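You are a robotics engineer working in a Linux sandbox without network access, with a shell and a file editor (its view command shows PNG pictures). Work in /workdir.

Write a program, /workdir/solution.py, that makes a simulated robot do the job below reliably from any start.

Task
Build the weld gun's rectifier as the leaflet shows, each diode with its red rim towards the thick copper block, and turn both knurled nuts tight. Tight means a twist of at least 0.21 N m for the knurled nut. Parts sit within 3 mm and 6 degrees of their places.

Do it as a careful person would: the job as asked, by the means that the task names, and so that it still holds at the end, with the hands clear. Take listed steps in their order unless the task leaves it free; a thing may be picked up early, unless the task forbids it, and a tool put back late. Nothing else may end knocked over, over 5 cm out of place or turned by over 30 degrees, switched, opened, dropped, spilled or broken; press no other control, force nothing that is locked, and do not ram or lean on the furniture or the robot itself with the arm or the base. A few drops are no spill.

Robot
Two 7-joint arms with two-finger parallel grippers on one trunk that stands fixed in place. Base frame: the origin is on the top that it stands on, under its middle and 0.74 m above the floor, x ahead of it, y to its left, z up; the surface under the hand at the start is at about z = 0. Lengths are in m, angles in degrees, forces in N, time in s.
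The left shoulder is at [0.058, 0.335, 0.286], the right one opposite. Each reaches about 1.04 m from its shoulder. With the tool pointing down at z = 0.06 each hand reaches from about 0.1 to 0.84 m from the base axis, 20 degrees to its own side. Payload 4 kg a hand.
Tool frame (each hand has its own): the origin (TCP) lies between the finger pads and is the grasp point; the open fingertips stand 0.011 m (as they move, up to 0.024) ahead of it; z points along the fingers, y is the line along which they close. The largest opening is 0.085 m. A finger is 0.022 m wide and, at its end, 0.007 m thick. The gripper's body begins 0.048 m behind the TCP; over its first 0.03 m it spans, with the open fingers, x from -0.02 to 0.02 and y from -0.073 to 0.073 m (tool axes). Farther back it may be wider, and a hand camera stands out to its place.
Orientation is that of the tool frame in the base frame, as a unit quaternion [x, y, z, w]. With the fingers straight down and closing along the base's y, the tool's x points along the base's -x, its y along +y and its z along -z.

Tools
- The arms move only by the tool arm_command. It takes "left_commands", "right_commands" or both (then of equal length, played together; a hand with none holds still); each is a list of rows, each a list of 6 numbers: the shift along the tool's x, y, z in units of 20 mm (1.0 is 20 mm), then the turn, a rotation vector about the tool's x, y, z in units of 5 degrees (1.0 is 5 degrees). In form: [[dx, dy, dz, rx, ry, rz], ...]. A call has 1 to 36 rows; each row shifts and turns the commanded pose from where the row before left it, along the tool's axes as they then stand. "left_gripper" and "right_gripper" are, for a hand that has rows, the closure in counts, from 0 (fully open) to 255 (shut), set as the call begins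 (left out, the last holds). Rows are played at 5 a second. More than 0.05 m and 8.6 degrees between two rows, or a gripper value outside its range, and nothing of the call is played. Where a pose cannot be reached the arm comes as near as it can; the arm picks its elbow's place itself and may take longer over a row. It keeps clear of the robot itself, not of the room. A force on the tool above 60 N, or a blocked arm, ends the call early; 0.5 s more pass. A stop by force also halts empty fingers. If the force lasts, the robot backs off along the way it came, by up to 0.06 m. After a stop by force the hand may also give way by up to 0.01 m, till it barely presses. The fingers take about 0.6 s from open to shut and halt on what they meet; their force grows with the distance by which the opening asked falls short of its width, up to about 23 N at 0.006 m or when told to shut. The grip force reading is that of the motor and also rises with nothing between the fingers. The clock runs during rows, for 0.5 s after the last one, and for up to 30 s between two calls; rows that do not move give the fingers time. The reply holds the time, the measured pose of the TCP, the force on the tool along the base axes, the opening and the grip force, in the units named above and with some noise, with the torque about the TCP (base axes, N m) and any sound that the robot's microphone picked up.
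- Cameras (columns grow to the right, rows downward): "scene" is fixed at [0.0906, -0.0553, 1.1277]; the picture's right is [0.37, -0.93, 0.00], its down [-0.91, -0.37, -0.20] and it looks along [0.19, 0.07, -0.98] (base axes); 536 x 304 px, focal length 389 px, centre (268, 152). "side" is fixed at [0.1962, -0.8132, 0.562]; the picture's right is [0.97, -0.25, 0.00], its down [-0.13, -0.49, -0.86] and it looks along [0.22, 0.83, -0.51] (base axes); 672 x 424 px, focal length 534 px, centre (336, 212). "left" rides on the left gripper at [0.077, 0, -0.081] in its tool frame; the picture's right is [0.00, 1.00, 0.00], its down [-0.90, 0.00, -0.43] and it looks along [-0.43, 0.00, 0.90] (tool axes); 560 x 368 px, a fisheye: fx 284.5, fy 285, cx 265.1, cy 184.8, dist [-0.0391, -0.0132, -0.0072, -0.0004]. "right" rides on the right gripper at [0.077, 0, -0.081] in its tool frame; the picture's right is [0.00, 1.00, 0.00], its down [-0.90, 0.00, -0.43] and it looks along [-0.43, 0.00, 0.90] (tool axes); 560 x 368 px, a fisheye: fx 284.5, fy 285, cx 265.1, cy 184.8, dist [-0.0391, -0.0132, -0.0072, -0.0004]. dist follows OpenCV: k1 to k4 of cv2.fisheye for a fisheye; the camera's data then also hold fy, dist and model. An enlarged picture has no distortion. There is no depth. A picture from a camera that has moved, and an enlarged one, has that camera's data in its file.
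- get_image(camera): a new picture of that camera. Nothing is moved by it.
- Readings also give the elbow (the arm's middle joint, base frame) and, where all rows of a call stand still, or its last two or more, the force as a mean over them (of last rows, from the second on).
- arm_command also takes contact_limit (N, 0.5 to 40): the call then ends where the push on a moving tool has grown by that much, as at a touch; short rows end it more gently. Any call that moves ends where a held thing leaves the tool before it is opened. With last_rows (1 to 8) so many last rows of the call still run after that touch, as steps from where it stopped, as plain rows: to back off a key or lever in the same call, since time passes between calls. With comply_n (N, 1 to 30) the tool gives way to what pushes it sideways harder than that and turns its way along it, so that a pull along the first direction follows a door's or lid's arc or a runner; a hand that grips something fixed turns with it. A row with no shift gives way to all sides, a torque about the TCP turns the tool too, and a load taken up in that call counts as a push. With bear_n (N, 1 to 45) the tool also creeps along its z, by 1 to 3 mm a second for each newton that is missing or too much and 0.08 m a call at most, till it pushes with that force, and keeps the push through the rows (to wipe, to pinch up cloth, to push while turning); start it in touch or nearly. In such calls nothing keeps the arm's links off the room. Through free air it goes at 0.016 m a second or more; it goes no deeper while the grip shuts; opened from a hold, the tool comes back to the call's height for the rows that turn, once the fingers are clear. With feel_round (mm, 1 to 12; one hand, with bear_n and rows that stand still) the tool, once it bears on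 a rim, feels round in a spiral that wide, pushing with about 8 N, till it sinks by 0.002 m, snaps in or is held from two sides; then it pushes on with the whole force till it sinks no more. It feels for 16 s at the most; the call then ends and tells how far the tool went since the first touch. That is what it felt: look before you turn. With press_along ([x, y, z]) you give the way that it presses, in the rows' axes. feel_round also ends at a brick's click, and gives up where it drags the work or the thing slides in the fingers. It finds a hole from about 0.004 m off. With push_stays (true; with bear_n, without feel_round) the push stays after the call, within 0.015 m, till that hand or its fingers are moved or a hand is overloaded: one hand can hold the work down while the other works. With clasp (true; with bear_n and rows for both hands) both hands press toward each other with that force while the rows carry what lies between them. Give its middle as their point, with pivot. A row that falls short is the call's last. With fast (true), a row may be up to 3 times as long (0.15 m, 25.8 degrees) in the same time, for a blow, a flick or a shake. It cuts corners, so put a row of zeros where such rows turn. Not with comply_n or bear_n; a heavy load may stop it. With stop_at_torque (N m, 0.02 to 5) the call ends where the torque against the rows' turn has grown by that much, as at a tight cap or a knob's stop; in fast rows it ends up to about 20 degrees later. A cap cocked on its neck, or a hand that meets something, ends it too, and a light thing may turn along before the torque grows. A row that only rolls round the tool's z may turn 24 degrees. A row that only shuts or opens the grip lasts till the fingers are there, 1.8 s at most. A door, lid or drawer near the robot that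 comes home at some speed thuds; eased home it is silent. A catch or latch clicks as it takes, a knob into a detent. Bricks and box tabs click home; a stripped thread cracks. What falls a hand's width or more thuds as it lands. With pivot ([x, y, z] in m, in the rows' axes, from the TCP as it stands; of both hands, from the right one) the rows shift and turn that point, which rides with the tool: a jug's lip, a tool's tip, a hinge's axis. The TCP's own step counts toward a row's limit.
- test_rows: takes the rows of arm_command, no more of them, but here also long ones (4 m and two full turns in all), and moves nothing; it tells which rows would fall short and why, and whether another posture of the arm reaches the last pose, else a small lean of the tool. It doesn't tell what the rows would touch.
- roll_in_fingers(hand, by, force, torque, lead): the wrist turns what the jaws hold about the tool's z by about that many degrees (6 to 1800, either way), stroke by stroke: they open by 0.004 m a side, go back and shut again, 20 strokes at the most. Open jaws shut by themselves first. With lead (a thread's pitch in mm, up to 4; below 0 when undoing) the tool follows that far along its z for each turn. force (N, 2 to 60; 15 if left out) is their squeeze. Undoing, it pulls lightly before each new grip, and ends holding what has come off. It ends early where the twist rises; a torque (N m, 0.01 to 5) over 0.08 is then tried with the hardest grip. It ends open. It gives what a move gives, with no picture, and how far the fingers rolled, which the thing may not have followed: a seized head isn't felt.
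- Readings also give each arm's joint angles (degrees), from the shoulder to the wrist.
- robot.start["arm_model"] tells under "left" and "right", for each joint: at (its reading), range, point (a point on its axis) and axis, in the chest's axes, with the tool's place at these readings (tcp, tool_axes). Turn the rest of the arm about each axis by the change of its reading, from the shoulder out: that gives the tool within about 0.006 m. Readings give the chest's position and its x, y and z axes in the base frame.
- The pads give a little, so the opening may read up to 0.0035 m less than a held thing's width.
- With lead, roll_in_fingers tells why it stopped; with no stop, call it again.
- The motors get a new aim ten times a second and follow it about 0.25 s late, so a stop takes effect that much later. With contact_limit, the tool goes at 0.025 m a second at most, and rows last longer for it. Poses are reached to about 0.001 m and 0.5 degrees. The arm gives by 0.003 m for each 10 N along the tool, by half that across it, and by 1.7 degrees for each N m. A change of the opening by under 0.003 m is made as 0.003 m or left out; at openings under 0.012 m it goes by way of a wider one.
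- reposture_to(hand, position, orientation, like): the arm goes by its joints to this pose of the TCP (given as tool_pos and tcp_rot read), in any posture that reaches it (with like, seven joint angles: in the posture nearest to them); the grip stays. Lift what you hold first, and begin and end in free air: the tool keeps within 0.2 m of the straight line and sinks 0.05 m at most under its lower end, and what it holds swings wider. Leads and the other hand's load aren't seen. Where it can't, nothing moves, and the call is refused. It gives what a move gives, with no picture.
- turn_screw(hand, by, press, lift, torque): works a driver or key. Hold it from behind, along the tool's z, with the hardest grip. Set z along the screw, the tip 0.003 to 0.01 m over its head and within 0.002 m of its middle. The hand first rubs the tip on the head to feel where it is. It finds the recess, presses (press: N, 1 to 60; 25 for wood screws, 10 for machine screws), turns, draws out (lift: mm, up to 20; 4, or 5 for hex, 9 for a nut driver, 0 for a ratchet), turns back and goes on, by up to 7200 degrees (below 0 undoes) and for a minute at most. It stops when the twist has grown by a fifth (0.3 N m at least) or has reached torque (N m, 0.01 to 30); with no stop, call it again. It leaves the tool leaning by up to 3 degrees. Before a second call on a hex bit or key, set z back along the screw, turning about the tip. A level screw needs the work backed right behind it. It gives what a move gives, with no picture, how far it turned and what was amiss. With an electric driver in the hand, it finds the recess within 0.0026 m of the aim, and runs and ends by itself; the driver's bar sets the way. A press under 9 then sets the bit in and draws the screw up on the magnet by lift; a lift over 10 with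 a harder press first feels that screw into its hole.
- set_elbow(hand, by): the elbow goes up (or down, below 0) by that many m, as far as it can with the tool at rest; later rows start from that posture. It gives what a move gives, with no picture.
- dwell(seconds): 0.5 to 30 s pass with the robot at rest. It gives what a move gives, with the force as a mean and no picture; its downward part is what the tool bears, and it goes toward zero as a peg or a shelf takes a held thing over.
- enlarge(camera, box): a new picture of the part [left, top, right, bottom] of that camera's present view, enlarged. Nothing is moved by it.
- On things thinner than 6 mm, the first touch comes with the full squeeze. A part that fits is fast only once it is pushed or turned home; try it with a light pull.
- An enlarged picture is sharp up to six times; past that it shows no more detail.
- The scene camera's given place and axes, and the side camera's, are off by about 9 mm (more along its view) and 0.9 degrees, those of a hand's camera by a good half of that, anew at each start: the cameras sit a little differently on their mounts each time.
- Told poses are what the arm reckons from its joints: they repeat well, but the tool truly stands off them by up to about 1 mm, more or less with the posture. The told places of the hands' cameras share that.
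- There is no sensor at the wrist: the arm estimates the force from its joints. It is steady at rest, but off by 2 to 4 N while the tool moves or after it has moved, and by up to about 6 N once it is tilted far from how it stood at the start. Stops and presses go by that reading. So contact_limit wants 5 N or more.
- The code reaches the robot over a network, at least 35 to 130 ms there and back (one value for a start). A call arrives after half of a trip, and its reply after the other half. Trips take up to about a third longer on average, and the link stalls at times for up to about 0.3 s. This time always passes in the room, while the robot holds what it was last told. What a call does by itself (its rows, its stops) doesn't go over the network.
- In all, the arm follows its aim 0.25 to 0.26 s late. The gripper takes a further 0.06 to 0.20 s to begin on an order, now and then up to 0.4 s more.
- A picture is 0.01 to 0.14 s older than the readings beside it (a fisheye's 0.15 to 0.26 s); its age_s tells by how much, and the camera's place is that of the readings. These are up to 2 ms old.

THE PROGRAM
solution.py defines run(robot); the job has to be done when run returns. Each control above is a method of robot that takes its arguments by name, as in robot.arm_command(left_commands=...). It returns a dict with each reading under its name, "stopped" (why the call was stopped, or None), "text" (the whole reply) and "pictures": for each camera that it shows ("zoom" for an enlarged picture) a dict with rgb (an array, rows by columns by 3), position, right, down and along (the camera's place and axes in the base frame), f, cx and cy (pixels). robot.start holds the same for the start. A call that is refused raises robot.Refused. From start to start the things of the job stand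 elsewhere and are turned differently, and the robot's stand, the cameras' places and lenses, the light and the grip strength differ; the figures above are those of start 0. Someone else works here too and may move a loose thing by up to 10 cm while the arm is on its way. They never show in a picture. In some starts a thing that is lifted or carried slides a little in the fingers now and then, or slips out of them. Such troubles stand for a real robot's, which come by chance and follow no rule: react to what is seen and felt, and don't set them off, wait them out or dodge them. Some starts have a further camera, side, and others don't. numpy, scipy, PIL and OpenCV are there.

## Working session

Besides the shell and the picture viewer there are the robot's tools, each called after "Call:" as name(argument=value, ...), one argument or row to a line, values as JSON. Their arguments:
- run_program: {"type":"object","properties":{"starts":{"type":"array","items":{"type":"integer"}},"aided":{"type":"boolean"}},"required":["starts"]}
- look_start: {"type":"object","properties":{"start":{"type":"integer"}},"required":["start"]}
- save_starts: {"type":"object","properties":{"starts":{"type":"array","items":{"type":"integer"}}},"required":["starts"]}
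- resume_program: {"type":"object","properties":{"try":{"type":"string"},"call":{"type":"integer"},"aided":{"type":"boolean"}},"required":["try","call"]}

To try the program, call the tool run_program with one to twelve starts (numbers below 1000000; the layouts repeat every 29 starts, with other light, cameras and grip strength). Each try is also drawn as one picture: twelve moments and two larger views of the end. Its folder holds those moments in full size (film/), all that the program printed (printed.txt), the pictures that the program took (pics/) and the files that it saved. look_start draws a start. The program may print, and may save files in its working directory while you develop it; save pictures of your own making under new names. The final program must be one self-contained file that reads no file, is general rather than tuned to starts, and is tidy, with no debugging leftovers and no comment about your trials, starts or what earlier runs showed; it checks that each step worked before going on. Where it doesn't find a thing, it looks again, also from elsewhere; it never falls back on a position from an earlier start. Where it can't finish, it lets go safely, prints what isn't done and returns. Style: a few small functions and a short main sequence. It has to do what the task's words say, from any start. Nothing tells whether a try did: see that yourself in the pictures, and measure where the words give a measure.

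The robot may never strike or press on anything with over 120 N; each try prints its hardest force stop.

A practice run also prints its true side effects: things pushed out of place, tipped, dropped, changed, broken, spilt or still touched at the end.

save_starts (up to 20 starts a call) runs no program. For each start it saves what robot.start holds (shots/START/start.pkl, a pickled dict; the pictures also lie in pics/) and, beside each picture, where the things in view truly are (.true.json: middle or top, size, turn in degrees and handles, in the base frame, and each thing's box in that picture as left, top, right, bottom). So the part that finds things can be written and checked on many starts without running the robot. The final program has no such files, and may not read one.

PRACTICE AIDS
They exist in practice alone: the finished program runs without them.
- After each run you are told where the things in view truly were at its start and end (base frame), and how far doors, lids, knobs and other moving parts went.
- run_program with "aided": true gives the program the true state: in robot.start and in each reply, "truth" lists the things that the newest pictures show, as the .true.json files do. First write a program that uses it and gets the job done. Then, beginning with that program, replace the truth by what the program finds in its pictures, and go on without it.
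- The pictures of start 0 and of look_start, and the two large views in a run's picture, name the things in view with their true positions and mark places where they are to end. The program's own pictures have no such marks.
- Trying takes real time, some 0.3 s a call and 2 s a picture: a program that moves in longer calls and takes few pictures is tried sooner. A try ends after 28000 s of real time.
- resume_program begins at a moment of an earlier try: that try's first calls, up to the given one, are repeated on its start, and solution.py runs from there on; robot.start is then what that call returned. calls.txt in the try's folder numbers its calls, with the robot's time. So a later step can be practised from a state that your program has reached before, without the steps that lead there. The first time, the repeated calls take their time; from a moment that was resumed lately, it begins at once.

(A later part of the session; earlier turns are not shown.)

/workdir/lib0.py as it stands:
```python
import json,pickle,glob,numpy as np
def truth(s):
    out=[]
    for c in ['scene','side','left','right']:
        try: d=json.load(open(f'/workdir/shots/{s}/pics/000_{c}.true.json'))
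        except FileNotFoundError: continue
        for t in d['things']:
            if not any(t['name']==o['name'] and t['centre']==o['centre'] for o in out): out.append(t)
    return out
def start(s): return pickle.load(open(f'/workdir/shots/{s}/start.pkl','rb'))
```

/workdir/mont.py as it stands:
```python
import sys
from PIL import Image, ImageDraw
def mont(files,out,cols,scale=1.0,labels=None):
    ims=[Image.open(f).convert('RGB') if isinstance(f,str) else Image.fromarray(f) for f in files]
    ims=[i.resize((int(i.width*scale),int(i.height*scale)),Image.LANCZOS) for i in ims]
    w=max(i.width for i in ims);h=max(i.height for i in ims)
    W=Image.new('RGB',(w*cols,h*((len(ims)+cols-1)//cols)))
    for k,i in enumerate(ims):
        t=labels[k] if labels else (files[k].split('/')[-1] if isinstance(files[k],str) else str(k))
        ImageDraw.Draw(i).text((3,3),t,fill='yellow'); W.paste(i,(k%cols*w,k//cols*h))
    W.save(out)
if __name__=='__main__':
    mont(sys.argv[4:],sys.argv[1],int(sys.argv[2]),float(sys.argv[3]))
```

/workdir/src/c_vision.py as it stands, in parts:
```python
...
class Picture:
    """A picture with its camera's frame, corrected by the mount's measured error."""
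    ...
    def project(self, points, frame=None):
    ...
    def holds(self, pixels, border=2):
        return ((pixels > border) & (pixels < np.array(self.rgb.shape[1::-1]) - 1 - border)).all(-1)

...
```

View /workdir/start0/pics/000_scene.png

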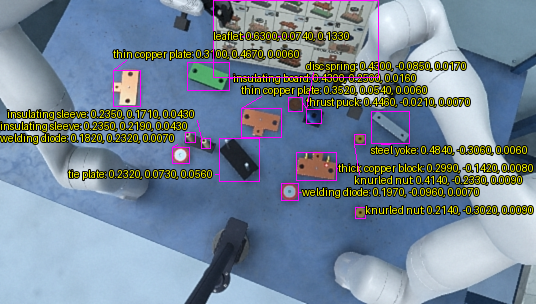

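View /workdir/start0/pics/000_side.png

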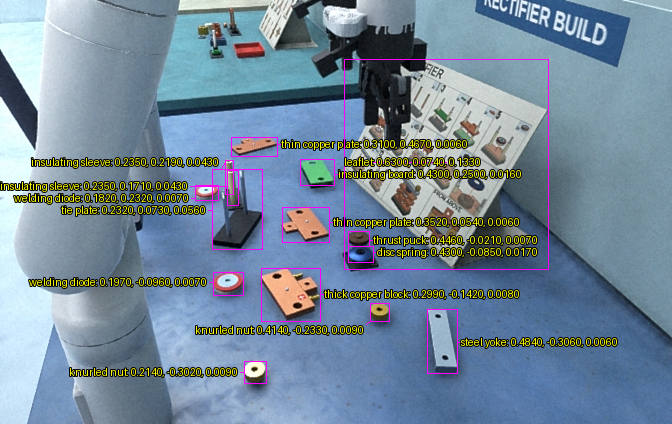

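View /workdir/tmp/lay.png

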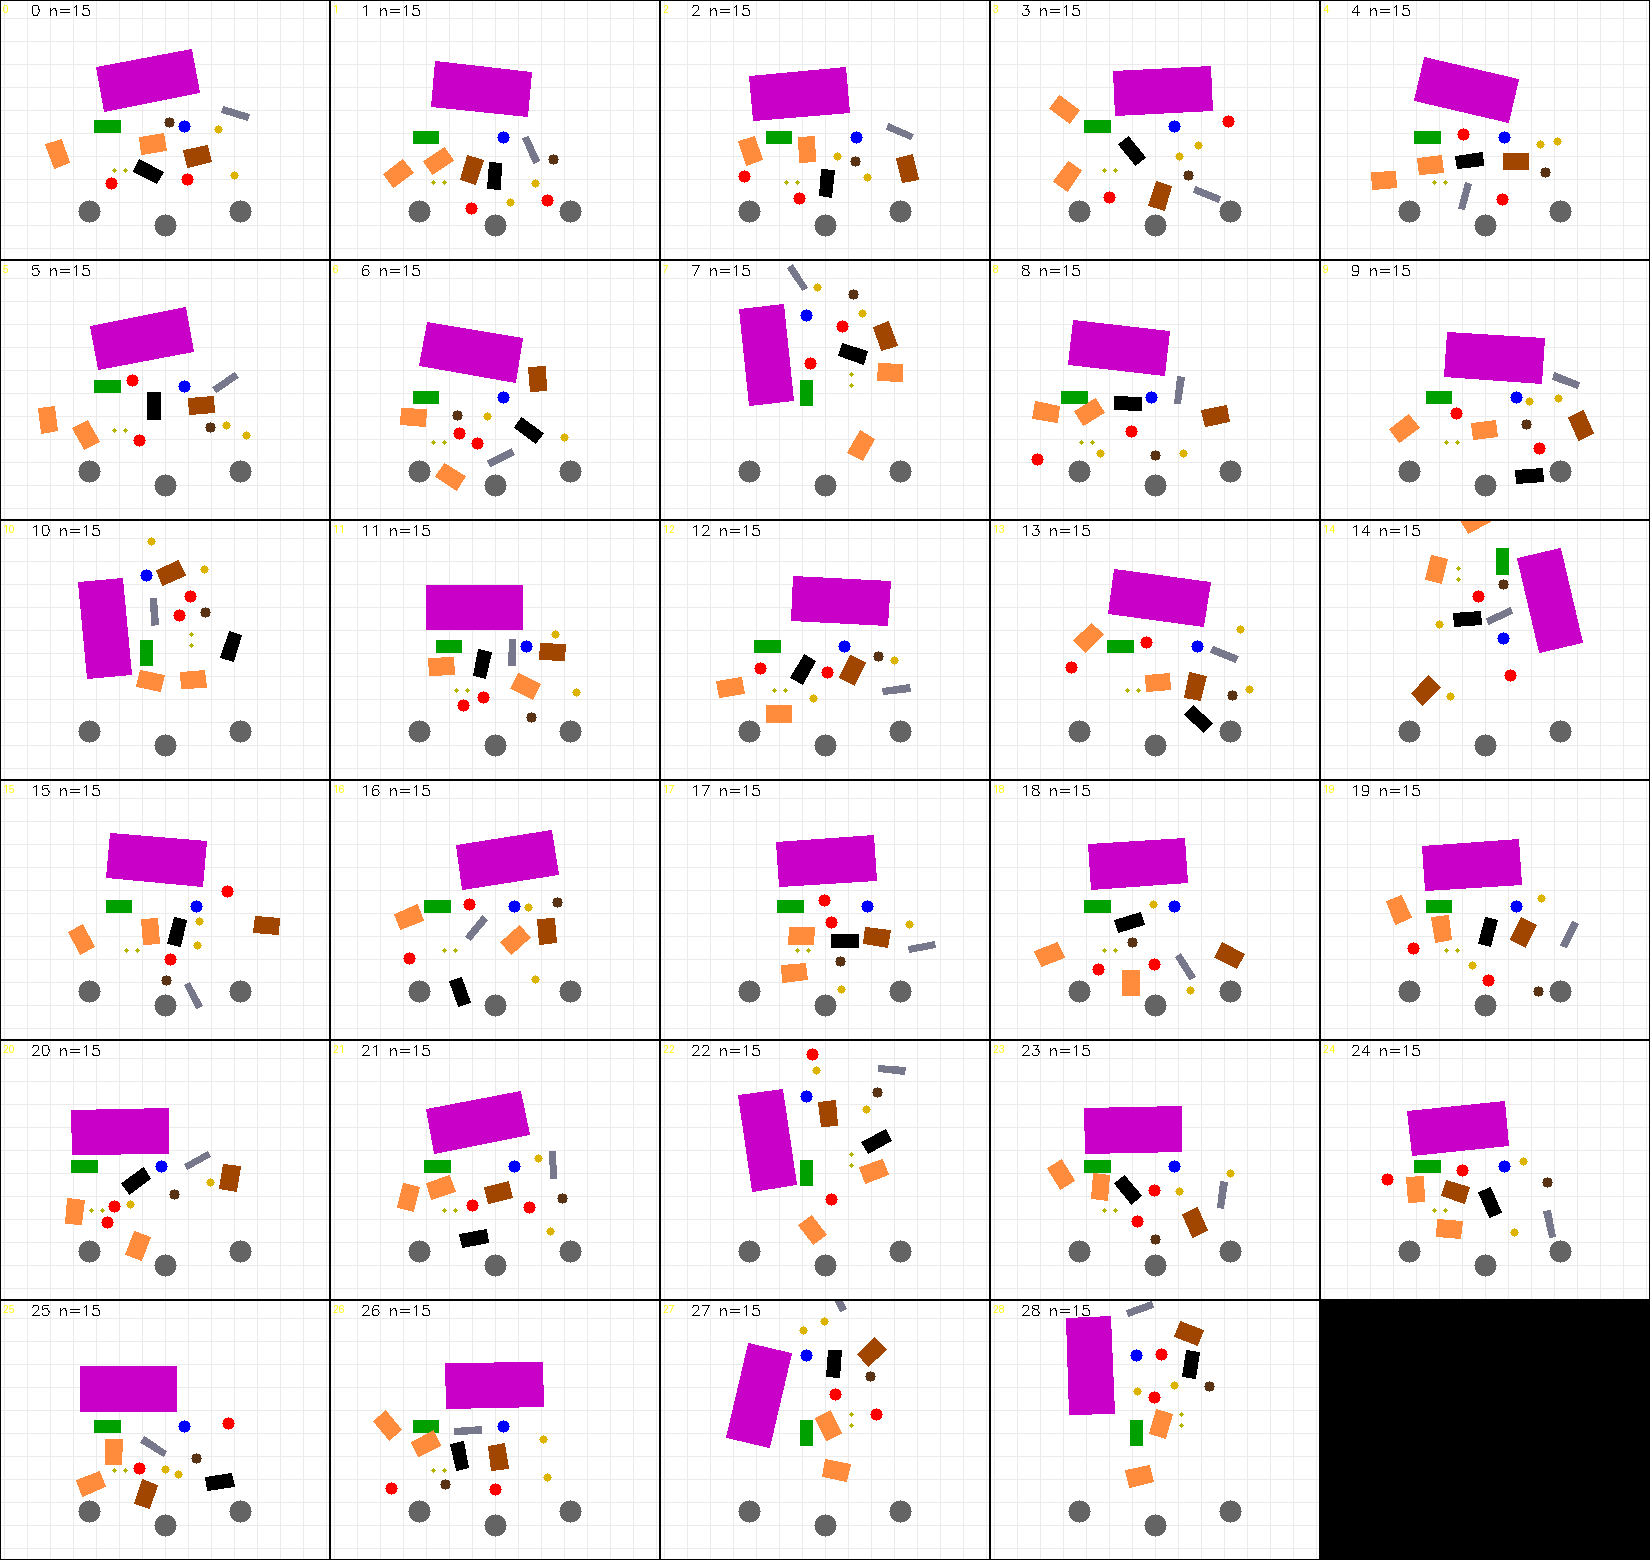

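```bash
cd /workdir; ls tmp runs/006_start0; cat plotlay.py; python3 -c "
from lib0 import *
for t in truth(0): print(t)
s=start(0); print(s.keys()); print({k:v for k,v in s['pictures']['right'].items() if k!='rgb'})
"
```

```text
runs/006_start0:
calls.txt
film
film.png
log.pkl
pics
printed.txt
solution.py

tmp:
l1.png
l2.png
l3.png
lay.png
m.png
m2.png
ms0.pkl
ov0.png
ov1.png
ov2.png
s0_left.png
s0_right.png
s0_scene.png
s0_side.png
from lib0 import *
import cv2
from mont import mont
col={'tie plate':(0,0,0),'insulating sleeve':(180,180,0),'insulating board':(0,160,0),'thin copper plate':(255,140,60),'welding diode':(255,0,0),'thick copper block':(160,70,0),'thrust puck':(90,50,20),'disc spring':(0,0,255),'steel yoke':(120,120,140),'knurled nut':(220,180,0),'leaflet':(200,0,200)}
ims=[]
for s in range(29):
    im=np.full((260,330,3),255,np.uint8)
    px=lambda x,y:(int(165-y*230),int(225-x*230))
    for g in np.arange(-1,1.01,.1):
        cv2.line(im,px(g,-1),px(g,1),(235,235,235)); cv2.line(im,px(-1,g),px(1,g),(235,235,235))
    for p in [(0,0),(.06,.33),(.06,-.33)]: cv2.circle(im,px(*p),11,(100,100,100),-1)
    T=truth(s)
    for t in T:
        c=np.array(t['centre'][:2]);a=np.radians(t['yaw']);u=np.array([np.cos(a),np.sin(a)]);v=np.array([-u[1],u[0]])
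        if t['size'][0]==t['size'][1]: cv2.circle(im,px(*c),int(t['size'][0]*115)+1,col.get(t['name'],(0,255,255)),-1)
        else:
            P=np.array([px(*(c+i*u*t['size'][0]/2+j*v*t['size'][1]/2)) for i,j in[(1,1),(1,-1),(-1,-1),(-1,1)]])
            cv2.fillPoly(im,[P],col.get(t['name'],(0,255,255)))
    cv2.putText(im,f'{s} n={len(T)}',(30,15),0,.5,(0,0,0)); cv2.rectangle(im,(0,0),(329,259),(0,0,0))
    ims.append(im)
    print(s,len(T),[ (t['name'],t['tilt']) for t in T if t['tilt']], [t['name'] for t in T if t['name'] not in col], [(t['centre'],t['yaw']) for t in T if t['name']=='tie plate'], 'side' in start(s)['pictures'])
mont(ims,'tmp/lay.png',5)
{'name': 'tie plate', 'centre': [0.232, 0.073, 0.056], 'size': [0.116, 0.056, 0.111], 'yaw': 62.0, 'tilt': 0, 'foot_top_z': [0.0, 0.111], 'box': [219, 138, 259, 181]}
{'name': 'insulating sleeve', 'centre': [0.235, 0.219, 0.043], 'size': [0.014, 0.014, 0.075], 'yaw': -90.0, 'tilt': 0, 'foot_top_z': [0.006, 0.081], 'box': [185, 132, 195, 142]}
{'name': 'insulating sleeve', 'centre': [0.235, 0.171, 0.043], 'size': [0.014, 0.014, 0.075], 'yaw': -90.0, 'tilt': 0, 'foot_top_z': [0.006, 0.081], 'box': [201, 138, 210, 148]}
{'name': 'insulating board', 'centre': [0.43, 0.25, 0.016], 'size': [0.112, 0.052, 0.004], 'yaw': -90.0, 'tilt': 0, 'foot_top_z': [0.014, 0.018], 'box': [187, 62, 229, 90]}
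{'name': 'thin copper plate', 'centre': [0.352, 0.054, 0.006], 'size': [0.108, 0.072, 0.012], 'yaw': 99.0, 'tilt': 0, 'foot_top_z': [0.0, 0.012], 'box': [241, 108, 281, 137]}
{'name': 'welding diode', 'centre': [0.182, 0.232, 0.007], 'size': [0.048, 0.048, 0.014], 'yaw': 1.0, 'tilt': 0, 'foot_top_z': [0.0, 0.014], 'box': [172, 147, 189, 163]}
{'name': 'thick copper block', 'centre': [0.299, -0.142, 0.008], 'size': [0.108, 0.072, 0.016], 'yaw': 103.0, 'tilt': 0, 'foot_top_z': [0.0, 0.016], 'box': [296, 152, 336, 180]}
{'name': 'welding diode', 'centre': [0.197, -0.096, 0.007], 'size': [0.048, 0.048, 0.014], 'yaw': 123.0, 'tilt': 0, 'foot_top_z': [0.0, 0.014], 'box': [281, 183, 298, 200]}
{'name': 'thin copper plate', 'centre': [0.31, 0.467, 0.006], 'size': [0.108, 0.072, 0.012], 'yaw': 20.0, 'tilt': 0, 'foot_top_z': [0.0, 0.012], 'box': [113, 70, 140, 106]}
{'name': 'thrust puck', 'centre': [0.446, -0.021, 0.007], 'size': [0.04, 0.04, 0.014], 'yaw': 75.0, 'tilt': 0, 'foot_top_z': [0.0, 0.014], 'box': [288, 97, 302, 111]}
{'name': 'disc spring', 'centre': [0.43, -0.085, 0.017], 'size': [0.044, 0.044, 0.006], 'yaw': -90.0, 'tilt': 0, 'foot_top_z': [0.014, 0.02], 'box': [306, 109, 321, 123]}
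{'name': 'steel yoke', 'centre': [0.484, -0.306, 0.006], 'size': [0.116, 0.028, 0.012], 'yaw': -108.0, 'tilt': 0, 'foot_top_z': [0.0, 0.012], 'box': [371, 111, 409, 143]}
{'name': 'knurled nut', 'centre': [0.414, -0.233, 0.009], 'size': [0.028, 0.028, 0.017], 'yaw': -71.0, 'tilt': 0, 'foot_top_z': [0.0, 0.017], 'box': [354, 134, 365, 144]}
{'name': 'knurled nut', 'centre': [0.214, -0.302, 0.009], 'size': [0.028, 0.028, 0.017], 'yaw': -146.0, 'tilt': 0, 'foot_top_z': [0.0, 0.017], 'box': [355, 207, 365, 218]}
{'name': 'leaflet', 'centre': [0.63, 0.074, 0.133], 'size': [0.42, 0.193, 0.265], 'yaw': -79.0, 'tilt': 0, 'foot_top_z': [0.0, 0.265], 'box': [213, 0, 378, 77]}
dict_keys(['stopped', 'text', 't', 'left_tool_pos', 'left_tcp_rot', 'left_wrist_force', 'left_ft_torque', 'left_gripper_width', 'left_gripper_force', 'left_joint angles', 'left_elbow', 'right_tool_pos', 'right_tcp_rot', 'right_wrist_force', 'right_ft_torque', 'right_gripper_width', 'right_gripper_force', 'right_joint angles', 'right_elbow', 'chest position', 'chest axes', 'pictures', 'arm_model'])
{'position': array([ 0.3579, -0.1495,  0.3555]), 'right': array([0.    , 1.    , 0.0012]), 'down': array([ 9.030e-01, -5.000e-04,  4.297e-01]), 'along': array([ 0.4297,  0.0011, -0.903 ]), 'f': 284.5, 'cx': 265.1, 'cy': 184.8, 'fy': 285.0, 'dist': array([-0.0391, -0.0132, -0.0072, -0.0004]), 'model': 'fisheye', 'age_s': 0.219}
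```

View /workdir/tmp/l1.png

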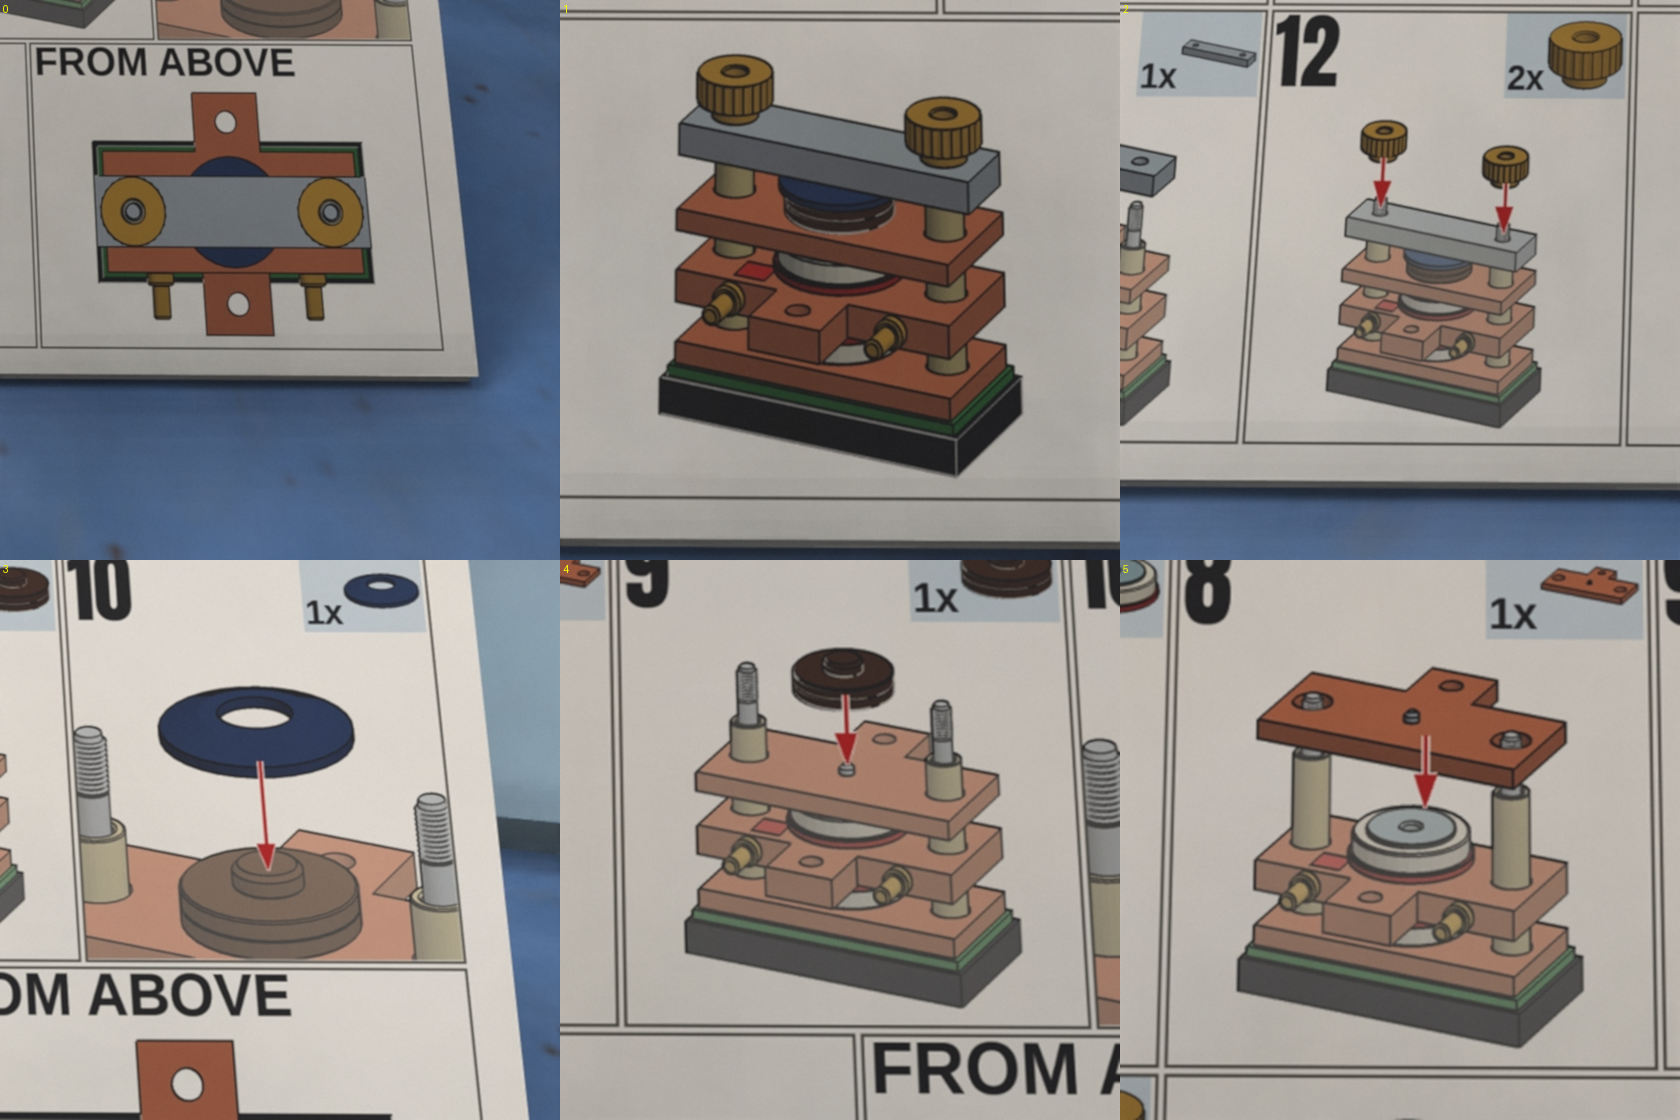

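```bash
cd /workdir; python3 -c "
import pickle
from mont import mont
L=pickle.load(open('runs/006_start0/log.pkl','rb'))
S=[e for i,e in enumerate(L) if i in (0,3,9,10,11,12,13,14,15,16,18,19,20,21,22,23,30,31,32,33,34,35,36)]
print(len(L))
mont([e['pic']['rgb'] for e in S],'tmp/m.png',6,0.5,[e['tag'] for e in S])
"
```

```text
37
```

View /workdir/tmp/m.png

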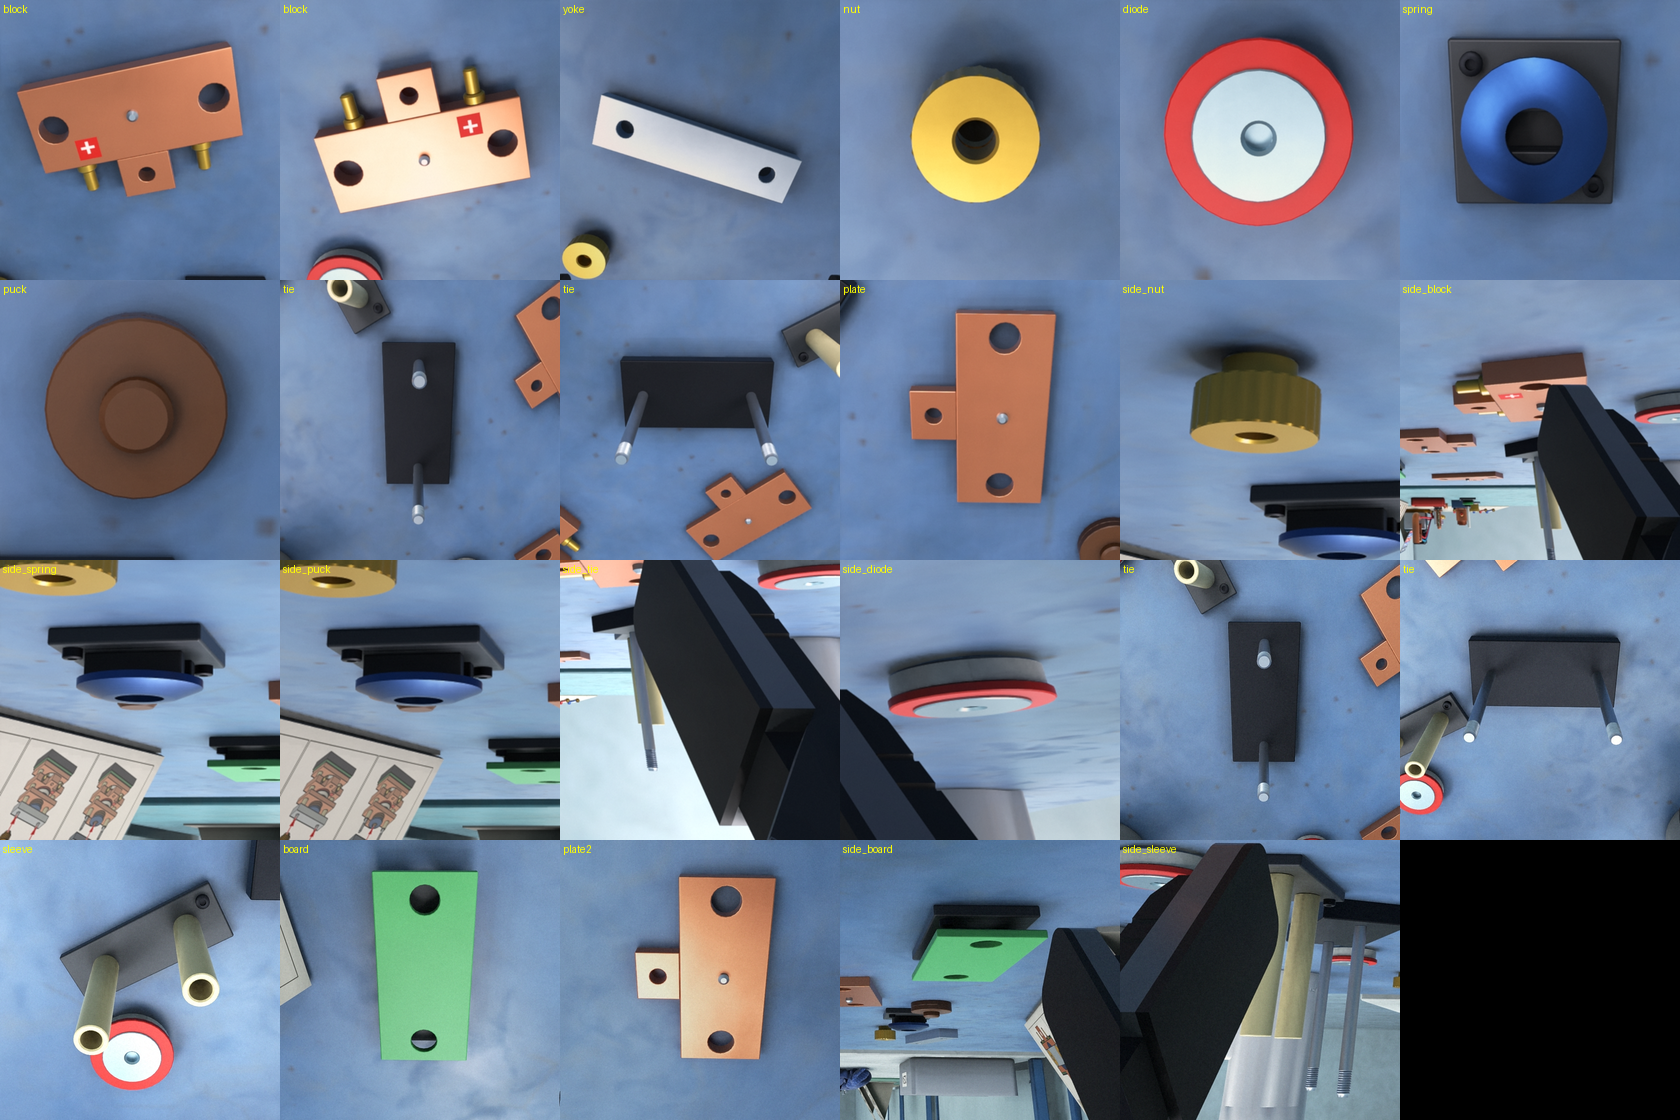

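```bash
cd /workdir; cat > /tmp/cov.py <<'E'
import sys; sys.path.insert(0,'/workdir')
from lib0 import *
exec(open('/workdir/src/a_geom.py').read()); exec(open('/workdir/src/c_vision.py').read())
np.set_printoptions(precision=3,suppress=True,linewidth=200)
for s in range(49):
    S=start(s); p=Picture(S['pictures']['scene']); T=truth(s)
    out=[(t['name'],t['centre'][:2]) for t in T if not p.holds(p.project(np.array(t['centre'])),8)]
    m=S['arm_model']
    print(s,p.frame[:3,3],p.frame[:3,2],p.rgb.shape[:2],int(p.focal[0]),S['chest position'],out)
E
python3 /tmp/cov.py; python3 -c "
from lib0 import *
import pprint
print(start(0)['arm_model']['left']); print(start(7)['arm_model']['left'])"
```

```text
0 [ 0.091 -0.055  1.128] [ 0.185  0.075 -0.98 ] (304, 536) 388 [-0.0001, 0.0, 0.2858] []
1 [0.17  0.041 1.045] [ 0.034  0.014 -0.999] (304, 536) 390 [0.0, 0.0, 0.2857] [('leaflet', [0.591, 0.059])]
2 [-0.14  -0.072  1.023] [ 0.37   0.011 -0.929] (304, 536) 417 [-0.0001, 0.0001, 0.2857] []
3 [0.284 0.036 1.133] [-0.13   0.016 -0.991] (304, 536) 339 [0.0001, -0.0, 0.2857] [('leaflet', [0.582, -0.035])]
4 [0.281 0.015 1.112] [-0.06  -0.017 -0.998] (304, 536) 370 [0.0, 0.0001, 0.2857] [('leaflet', [0.587, 0.08])]
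5 [-0.041 -0.018  1.053] [ 0.294  0.058 -0.954] (304, 536) 382 [0.0001, 0.0, 0.2856] []
6 [0.065 0.083 1.027] [ 0.207 -0.049 -0.977] (304, 536) 346 [0.0002, 0.0001, 0.2857] []
7 [ 0.817 -0.596  1.441] [-0.157  0.318 -0.935] (304, 536) 417 [-0.0002, 0.0001, 0.2857] []
8 [-0.108  0.024  1.416] [ 0.286  0.063 -0.956] (304, 536) 417 [0.0002, 0.0001, 0.2859] []
9 [-0.085  0.05   1.151] [ 0.282 -0.143 -0.949] (304, 536) 417 [-0.0, 0.0001, 0.2858] []
10 [ 0.636 -0.298  1.068] [-0.091  0.173 -0.981] (304, 536) 328 [0.0, 0.0001, 0.2859] []
11 [ 0.066 -0.054  1.101] [ 0.114  0.008 -0.993] (304, 536) 337 [0.0, -0.0001, 0.2857] []
12 [0.082 0.092 1.058] [ 0.229 -0.048 -0.972] (304, 536) 417 [-0.0, -0.0, 0.2858] []
13 [ 0.005 -0.084  1.163] [ 0.201  0.035 -0.979] (304, 536) 311 [-0.0, -0.0, 0.2858] []
14 [0.267 0.368 1.473] [ 0.197 -0.205 -0.959] (304, 536) 417 [-0.0, -0.0, 0.2858] []
15 [-0.106  0.139  1.079] [ 0.313 -0.135 -0.94 ] (304, 536) 359 [0.0002, -0.0001, 0.2858] []
16 [-0.085  0.144  1.078] [ 0.257 -0.098 -0.961] (304, 536) 295 [0.0001, 0.0, 0.286] []
17 [-0.056  0.012  1.342] [ 0.258 -0.085 -0.962] (304, 536) 417 [0.0, -0.0, 0.2858] []
18 [ 0.286 -0.027  1.116] [-0.053  0.068 -0.996] (304, 536) 343 [0.0001, 0.0, 0.2859] []
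19 [-0.123 -0.045  1.108] [ 0.287  0.043 -0.957] (304, 536) 281 [-0.0, 0.0, 0.2856] []
20 [-0.011 -0.162  1.002] [ 0.346  0.197 -0.917] (304, 536) 353 [-0.0001, 0.0, 0.2859] []
21 [-0.037  0.098  1.039] [ 0.257 -0.079 -0.963] (304, 536) 312 [-0.0, 0.0002, 0.2857] []
22 [ 0.728 -0.469  1.062] [-0.071  0.317 -0.946] (304, 536) 332 [0.0001, -0.0001, 0.2858] []
23 [-0.084 -0.158  1.058] [ 0.324  0.142 -0.935] (304, 536) 340 [-0.0001, -0.0002, 0.2858] []
24 [-0.008  0.086  1.01 ] [ 0.35  -0.09  -0.933] (304, 536) 417 [0.0, -0.0001, 0.2857] []
25 [-0.065 -0.093  1.057] [ 0.297  0.054 -0.953] (304, 536) 350 [-0.0, -0.0002, 0.2858] []
26 [0.028 0.224 1.046] [ 0.243 -0.051 -0.969] (304, 536) 313 [-0.0001, 0.0001, 0.2858] []
27 [ 0.716 -0.352  1.055] [-0.054  0.25  -0.967] (304, 536) 314 [0.0, 0.0001, 0.2858] []
28 [ 0.926 -0.499  1.39 ] [-0.187  0.308 -0.933] (304, 536) 417 [0.0, -0.0, 0.2857] []
29 [ 0.196 -0.083  1.138] [ 0.075  0.083 -0.994] (304, 536) 376 [0.0002, 0.0001, 0.2857] []
30 [ 0.041 -0.163  0.985] [ 0.272  0.199 -0.942] (304, 536) 288 [0.0001, -0.0001, 0.2859] []
31 [ 0.032 -0.103  1.072] [ 0.193  0.05  -0.98 ] (304, 536) 353 [0.0001, 0.0001, 0.2857] []
32 [-0.     0.081  1.11 ] [ 0.256 -0.009 -0.967] (304, 536) 414 [-0.0002, -0.0, 0.2857] []
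33 [-0.098  0.046  1.043] [ 0.397 -0.031 -0.917] (304, 536) 417 [0.0, 0.0001, 0.2857] []
34 [ 0.116 -0.036  1.095] [ 0.098  0.01  -0.995] (304, 536) 314 [0.0001, -0.0001, 0.2859] []
35 [-0.015  0.062  1.048] [ 0.273 -0.007 -0.962] (304, 536) 395 [0.0002, -0.0, 0.2857] []
36 [ 0.863 -0.282  1.129] [-0.247  0.173 -0.954] (304, 536) 329 [0.0001, -0.0001, 0.2857] []
37 [-0.198  0.069  1.392] [ 0.368  0.039 -0.929] (304, 536) 417 [0.0001, 0.0001, 0.2858] []
38 [-0.095 -0.094  1.197] [ 0.194  0.033 -0.98 ] (304, 536) 343 [0.0001, 0.0001, 0.2858] []
39 [ 0.783 -0.319  1.041] [-0.267  0.127 -0.955] (304, 536) 417 [-0.0002, -0.0001, 0.2857] []
40 [ 0.078 -0.043  1.058] [ 0.112 -0.015 -0.994] (304, 536) 316 [0.0001, -0.0, 0.2859] []
41 [0.067 0.128 1.051] [ 0.262 -0.096 -0.96 ] (304, 536) 403 [-0.0001, -0.0002, 0.2859] []
42 [-0.157 -0.066  1.033] [ 0.37   0.027 -0.929] (304, 536) 330 [-0.0001, -0.0, 0.2856] []
43 [0.25  0.313 1.105] [ 0.245 -0.217 -0.945] (304, 536) 318 [0.0001, 0.0001, 0.2856] []
44 [0.025 0.033 1.121] [ 0.197 -0.067 -0.978] (304, 536) 305 [-0.0002, 0.0002, 0.2857] []
45 [-0.126  0.144  1.065] [ 0.306 -0.121 -0.944] (304, 536) 289 [0.0003, 0.0002, 0.2857] []
46 [-0.195 -0.114  1.308] [ 0.352 -0.015 -0.936] (304, 536) 417 [-0.0, 0.0, 0.286] []
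47 [0.202 0.142 1.118] [-0.031 -0.09  -0.995] (304, 536) 247 [-0.0, -0.0001, 0.2856] []
48 [ 0.05 -0.24  1.07] [ 0.152  0.121 -0.981] (304, 536) 254 [0.0001, 0.0001, 0.2857] []
{'at': [-17.36, 24.44, -42.0, 89.3, 16.86, 72.85, 152.87], 'range': [[-175.0, 175.0], [-126.0, 126.0], [-175.0, 175.0], [2.0, 145.0], [-175.0, 175.0], [-117.0, 117.0], [-175.0, 175.0]], 'point': [[0.06, 0.33, -0.1283], [0.0584, 0.3351, 0.0], [0.1396, 0.3672, 0.1916], [0.2204, 0.3875, 0.3849], [0.3953, 0.2911, 0.3249], [0.4852, 0.2448, 0.2935], [0.485, 0.2448, 0.126]], 'axis': [[0.0, 0.0, -1.0], [-0.2984, 0.9544, 0.0], [0.3949, 0.1235, 0.9104], [0.3597, 0.891, -0.2769], [0.8501, -0.4353, -0.2963], [0.4558, 0.8901, 0.0001], [-0.0013, 0.0007, -1.0]], 'slides': [False, False, False, False, False, False, False], 'tcp': [0.4848, 0.2449, -0.016], 'tool_axes': [[-1.0, -0.0003, 0.0013], [-0.0003, 1.0, 0.0007], [-0.0013, 0.0007, -1.0]]}
{'at': [18.13, 36.24, -24.38, 54.93, 14.14, 91.28, 142.09], 'range': [[-175.0, 175.0], [-126.0, 126.0], [-175.0, 175.0], [2.0, 145.0], [-175.0, 175.0], [-117.0, 117.0], [-175.0, 175.0]], 'point': [[0.06, 0.33, -0.1283], [0.0617, 0.3351, 0.0], [0.1818, 0.3025, 0.1697], [0.2962, 0.2589, 0.341], [0.4568, 0.1261, 0.3473], [0.5403, 0.0609, 0.3497], [0.5403, 0.0607, 0.1822]], 'axis': [[0.0, 0.0, -1.0], [0.3112, 0.9503, 0.0], [0.5617, -0.184, 0.8066], [0.5999, 0.7619, -0.244], [0.789, -0.614, 0.0228], [0.6141, 0.7892, 0.0002], [0.0005, -0.0001, -1.0]], 'slides': [False, False, False, False, False, False, False], 'tcp': [0.5403, 0.0607, 0.0402], 'tool_axes': [[-1.0, -0.0004, -0.0005], [-0.0004, 1.0, -0.0001], [0.0005, -0.0001, -1.0]]}
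```

```bash
cd /workdir; python3 -c "
from lib0 import *
from mont import mont
ss=[7,10,14,22,27,28,2,9,47]
mont([start(s)['pictures']['scene']['rgb'] for s in ss],'tmp/m.png',3,1.0,[str(s) for s in ss])
mont([start(s)['pictures']['side']['rgb'] for s in ss],'tmp/m2.png',3,0.8,[str(s) for s in ss])
"
```

```text
(no output)
```

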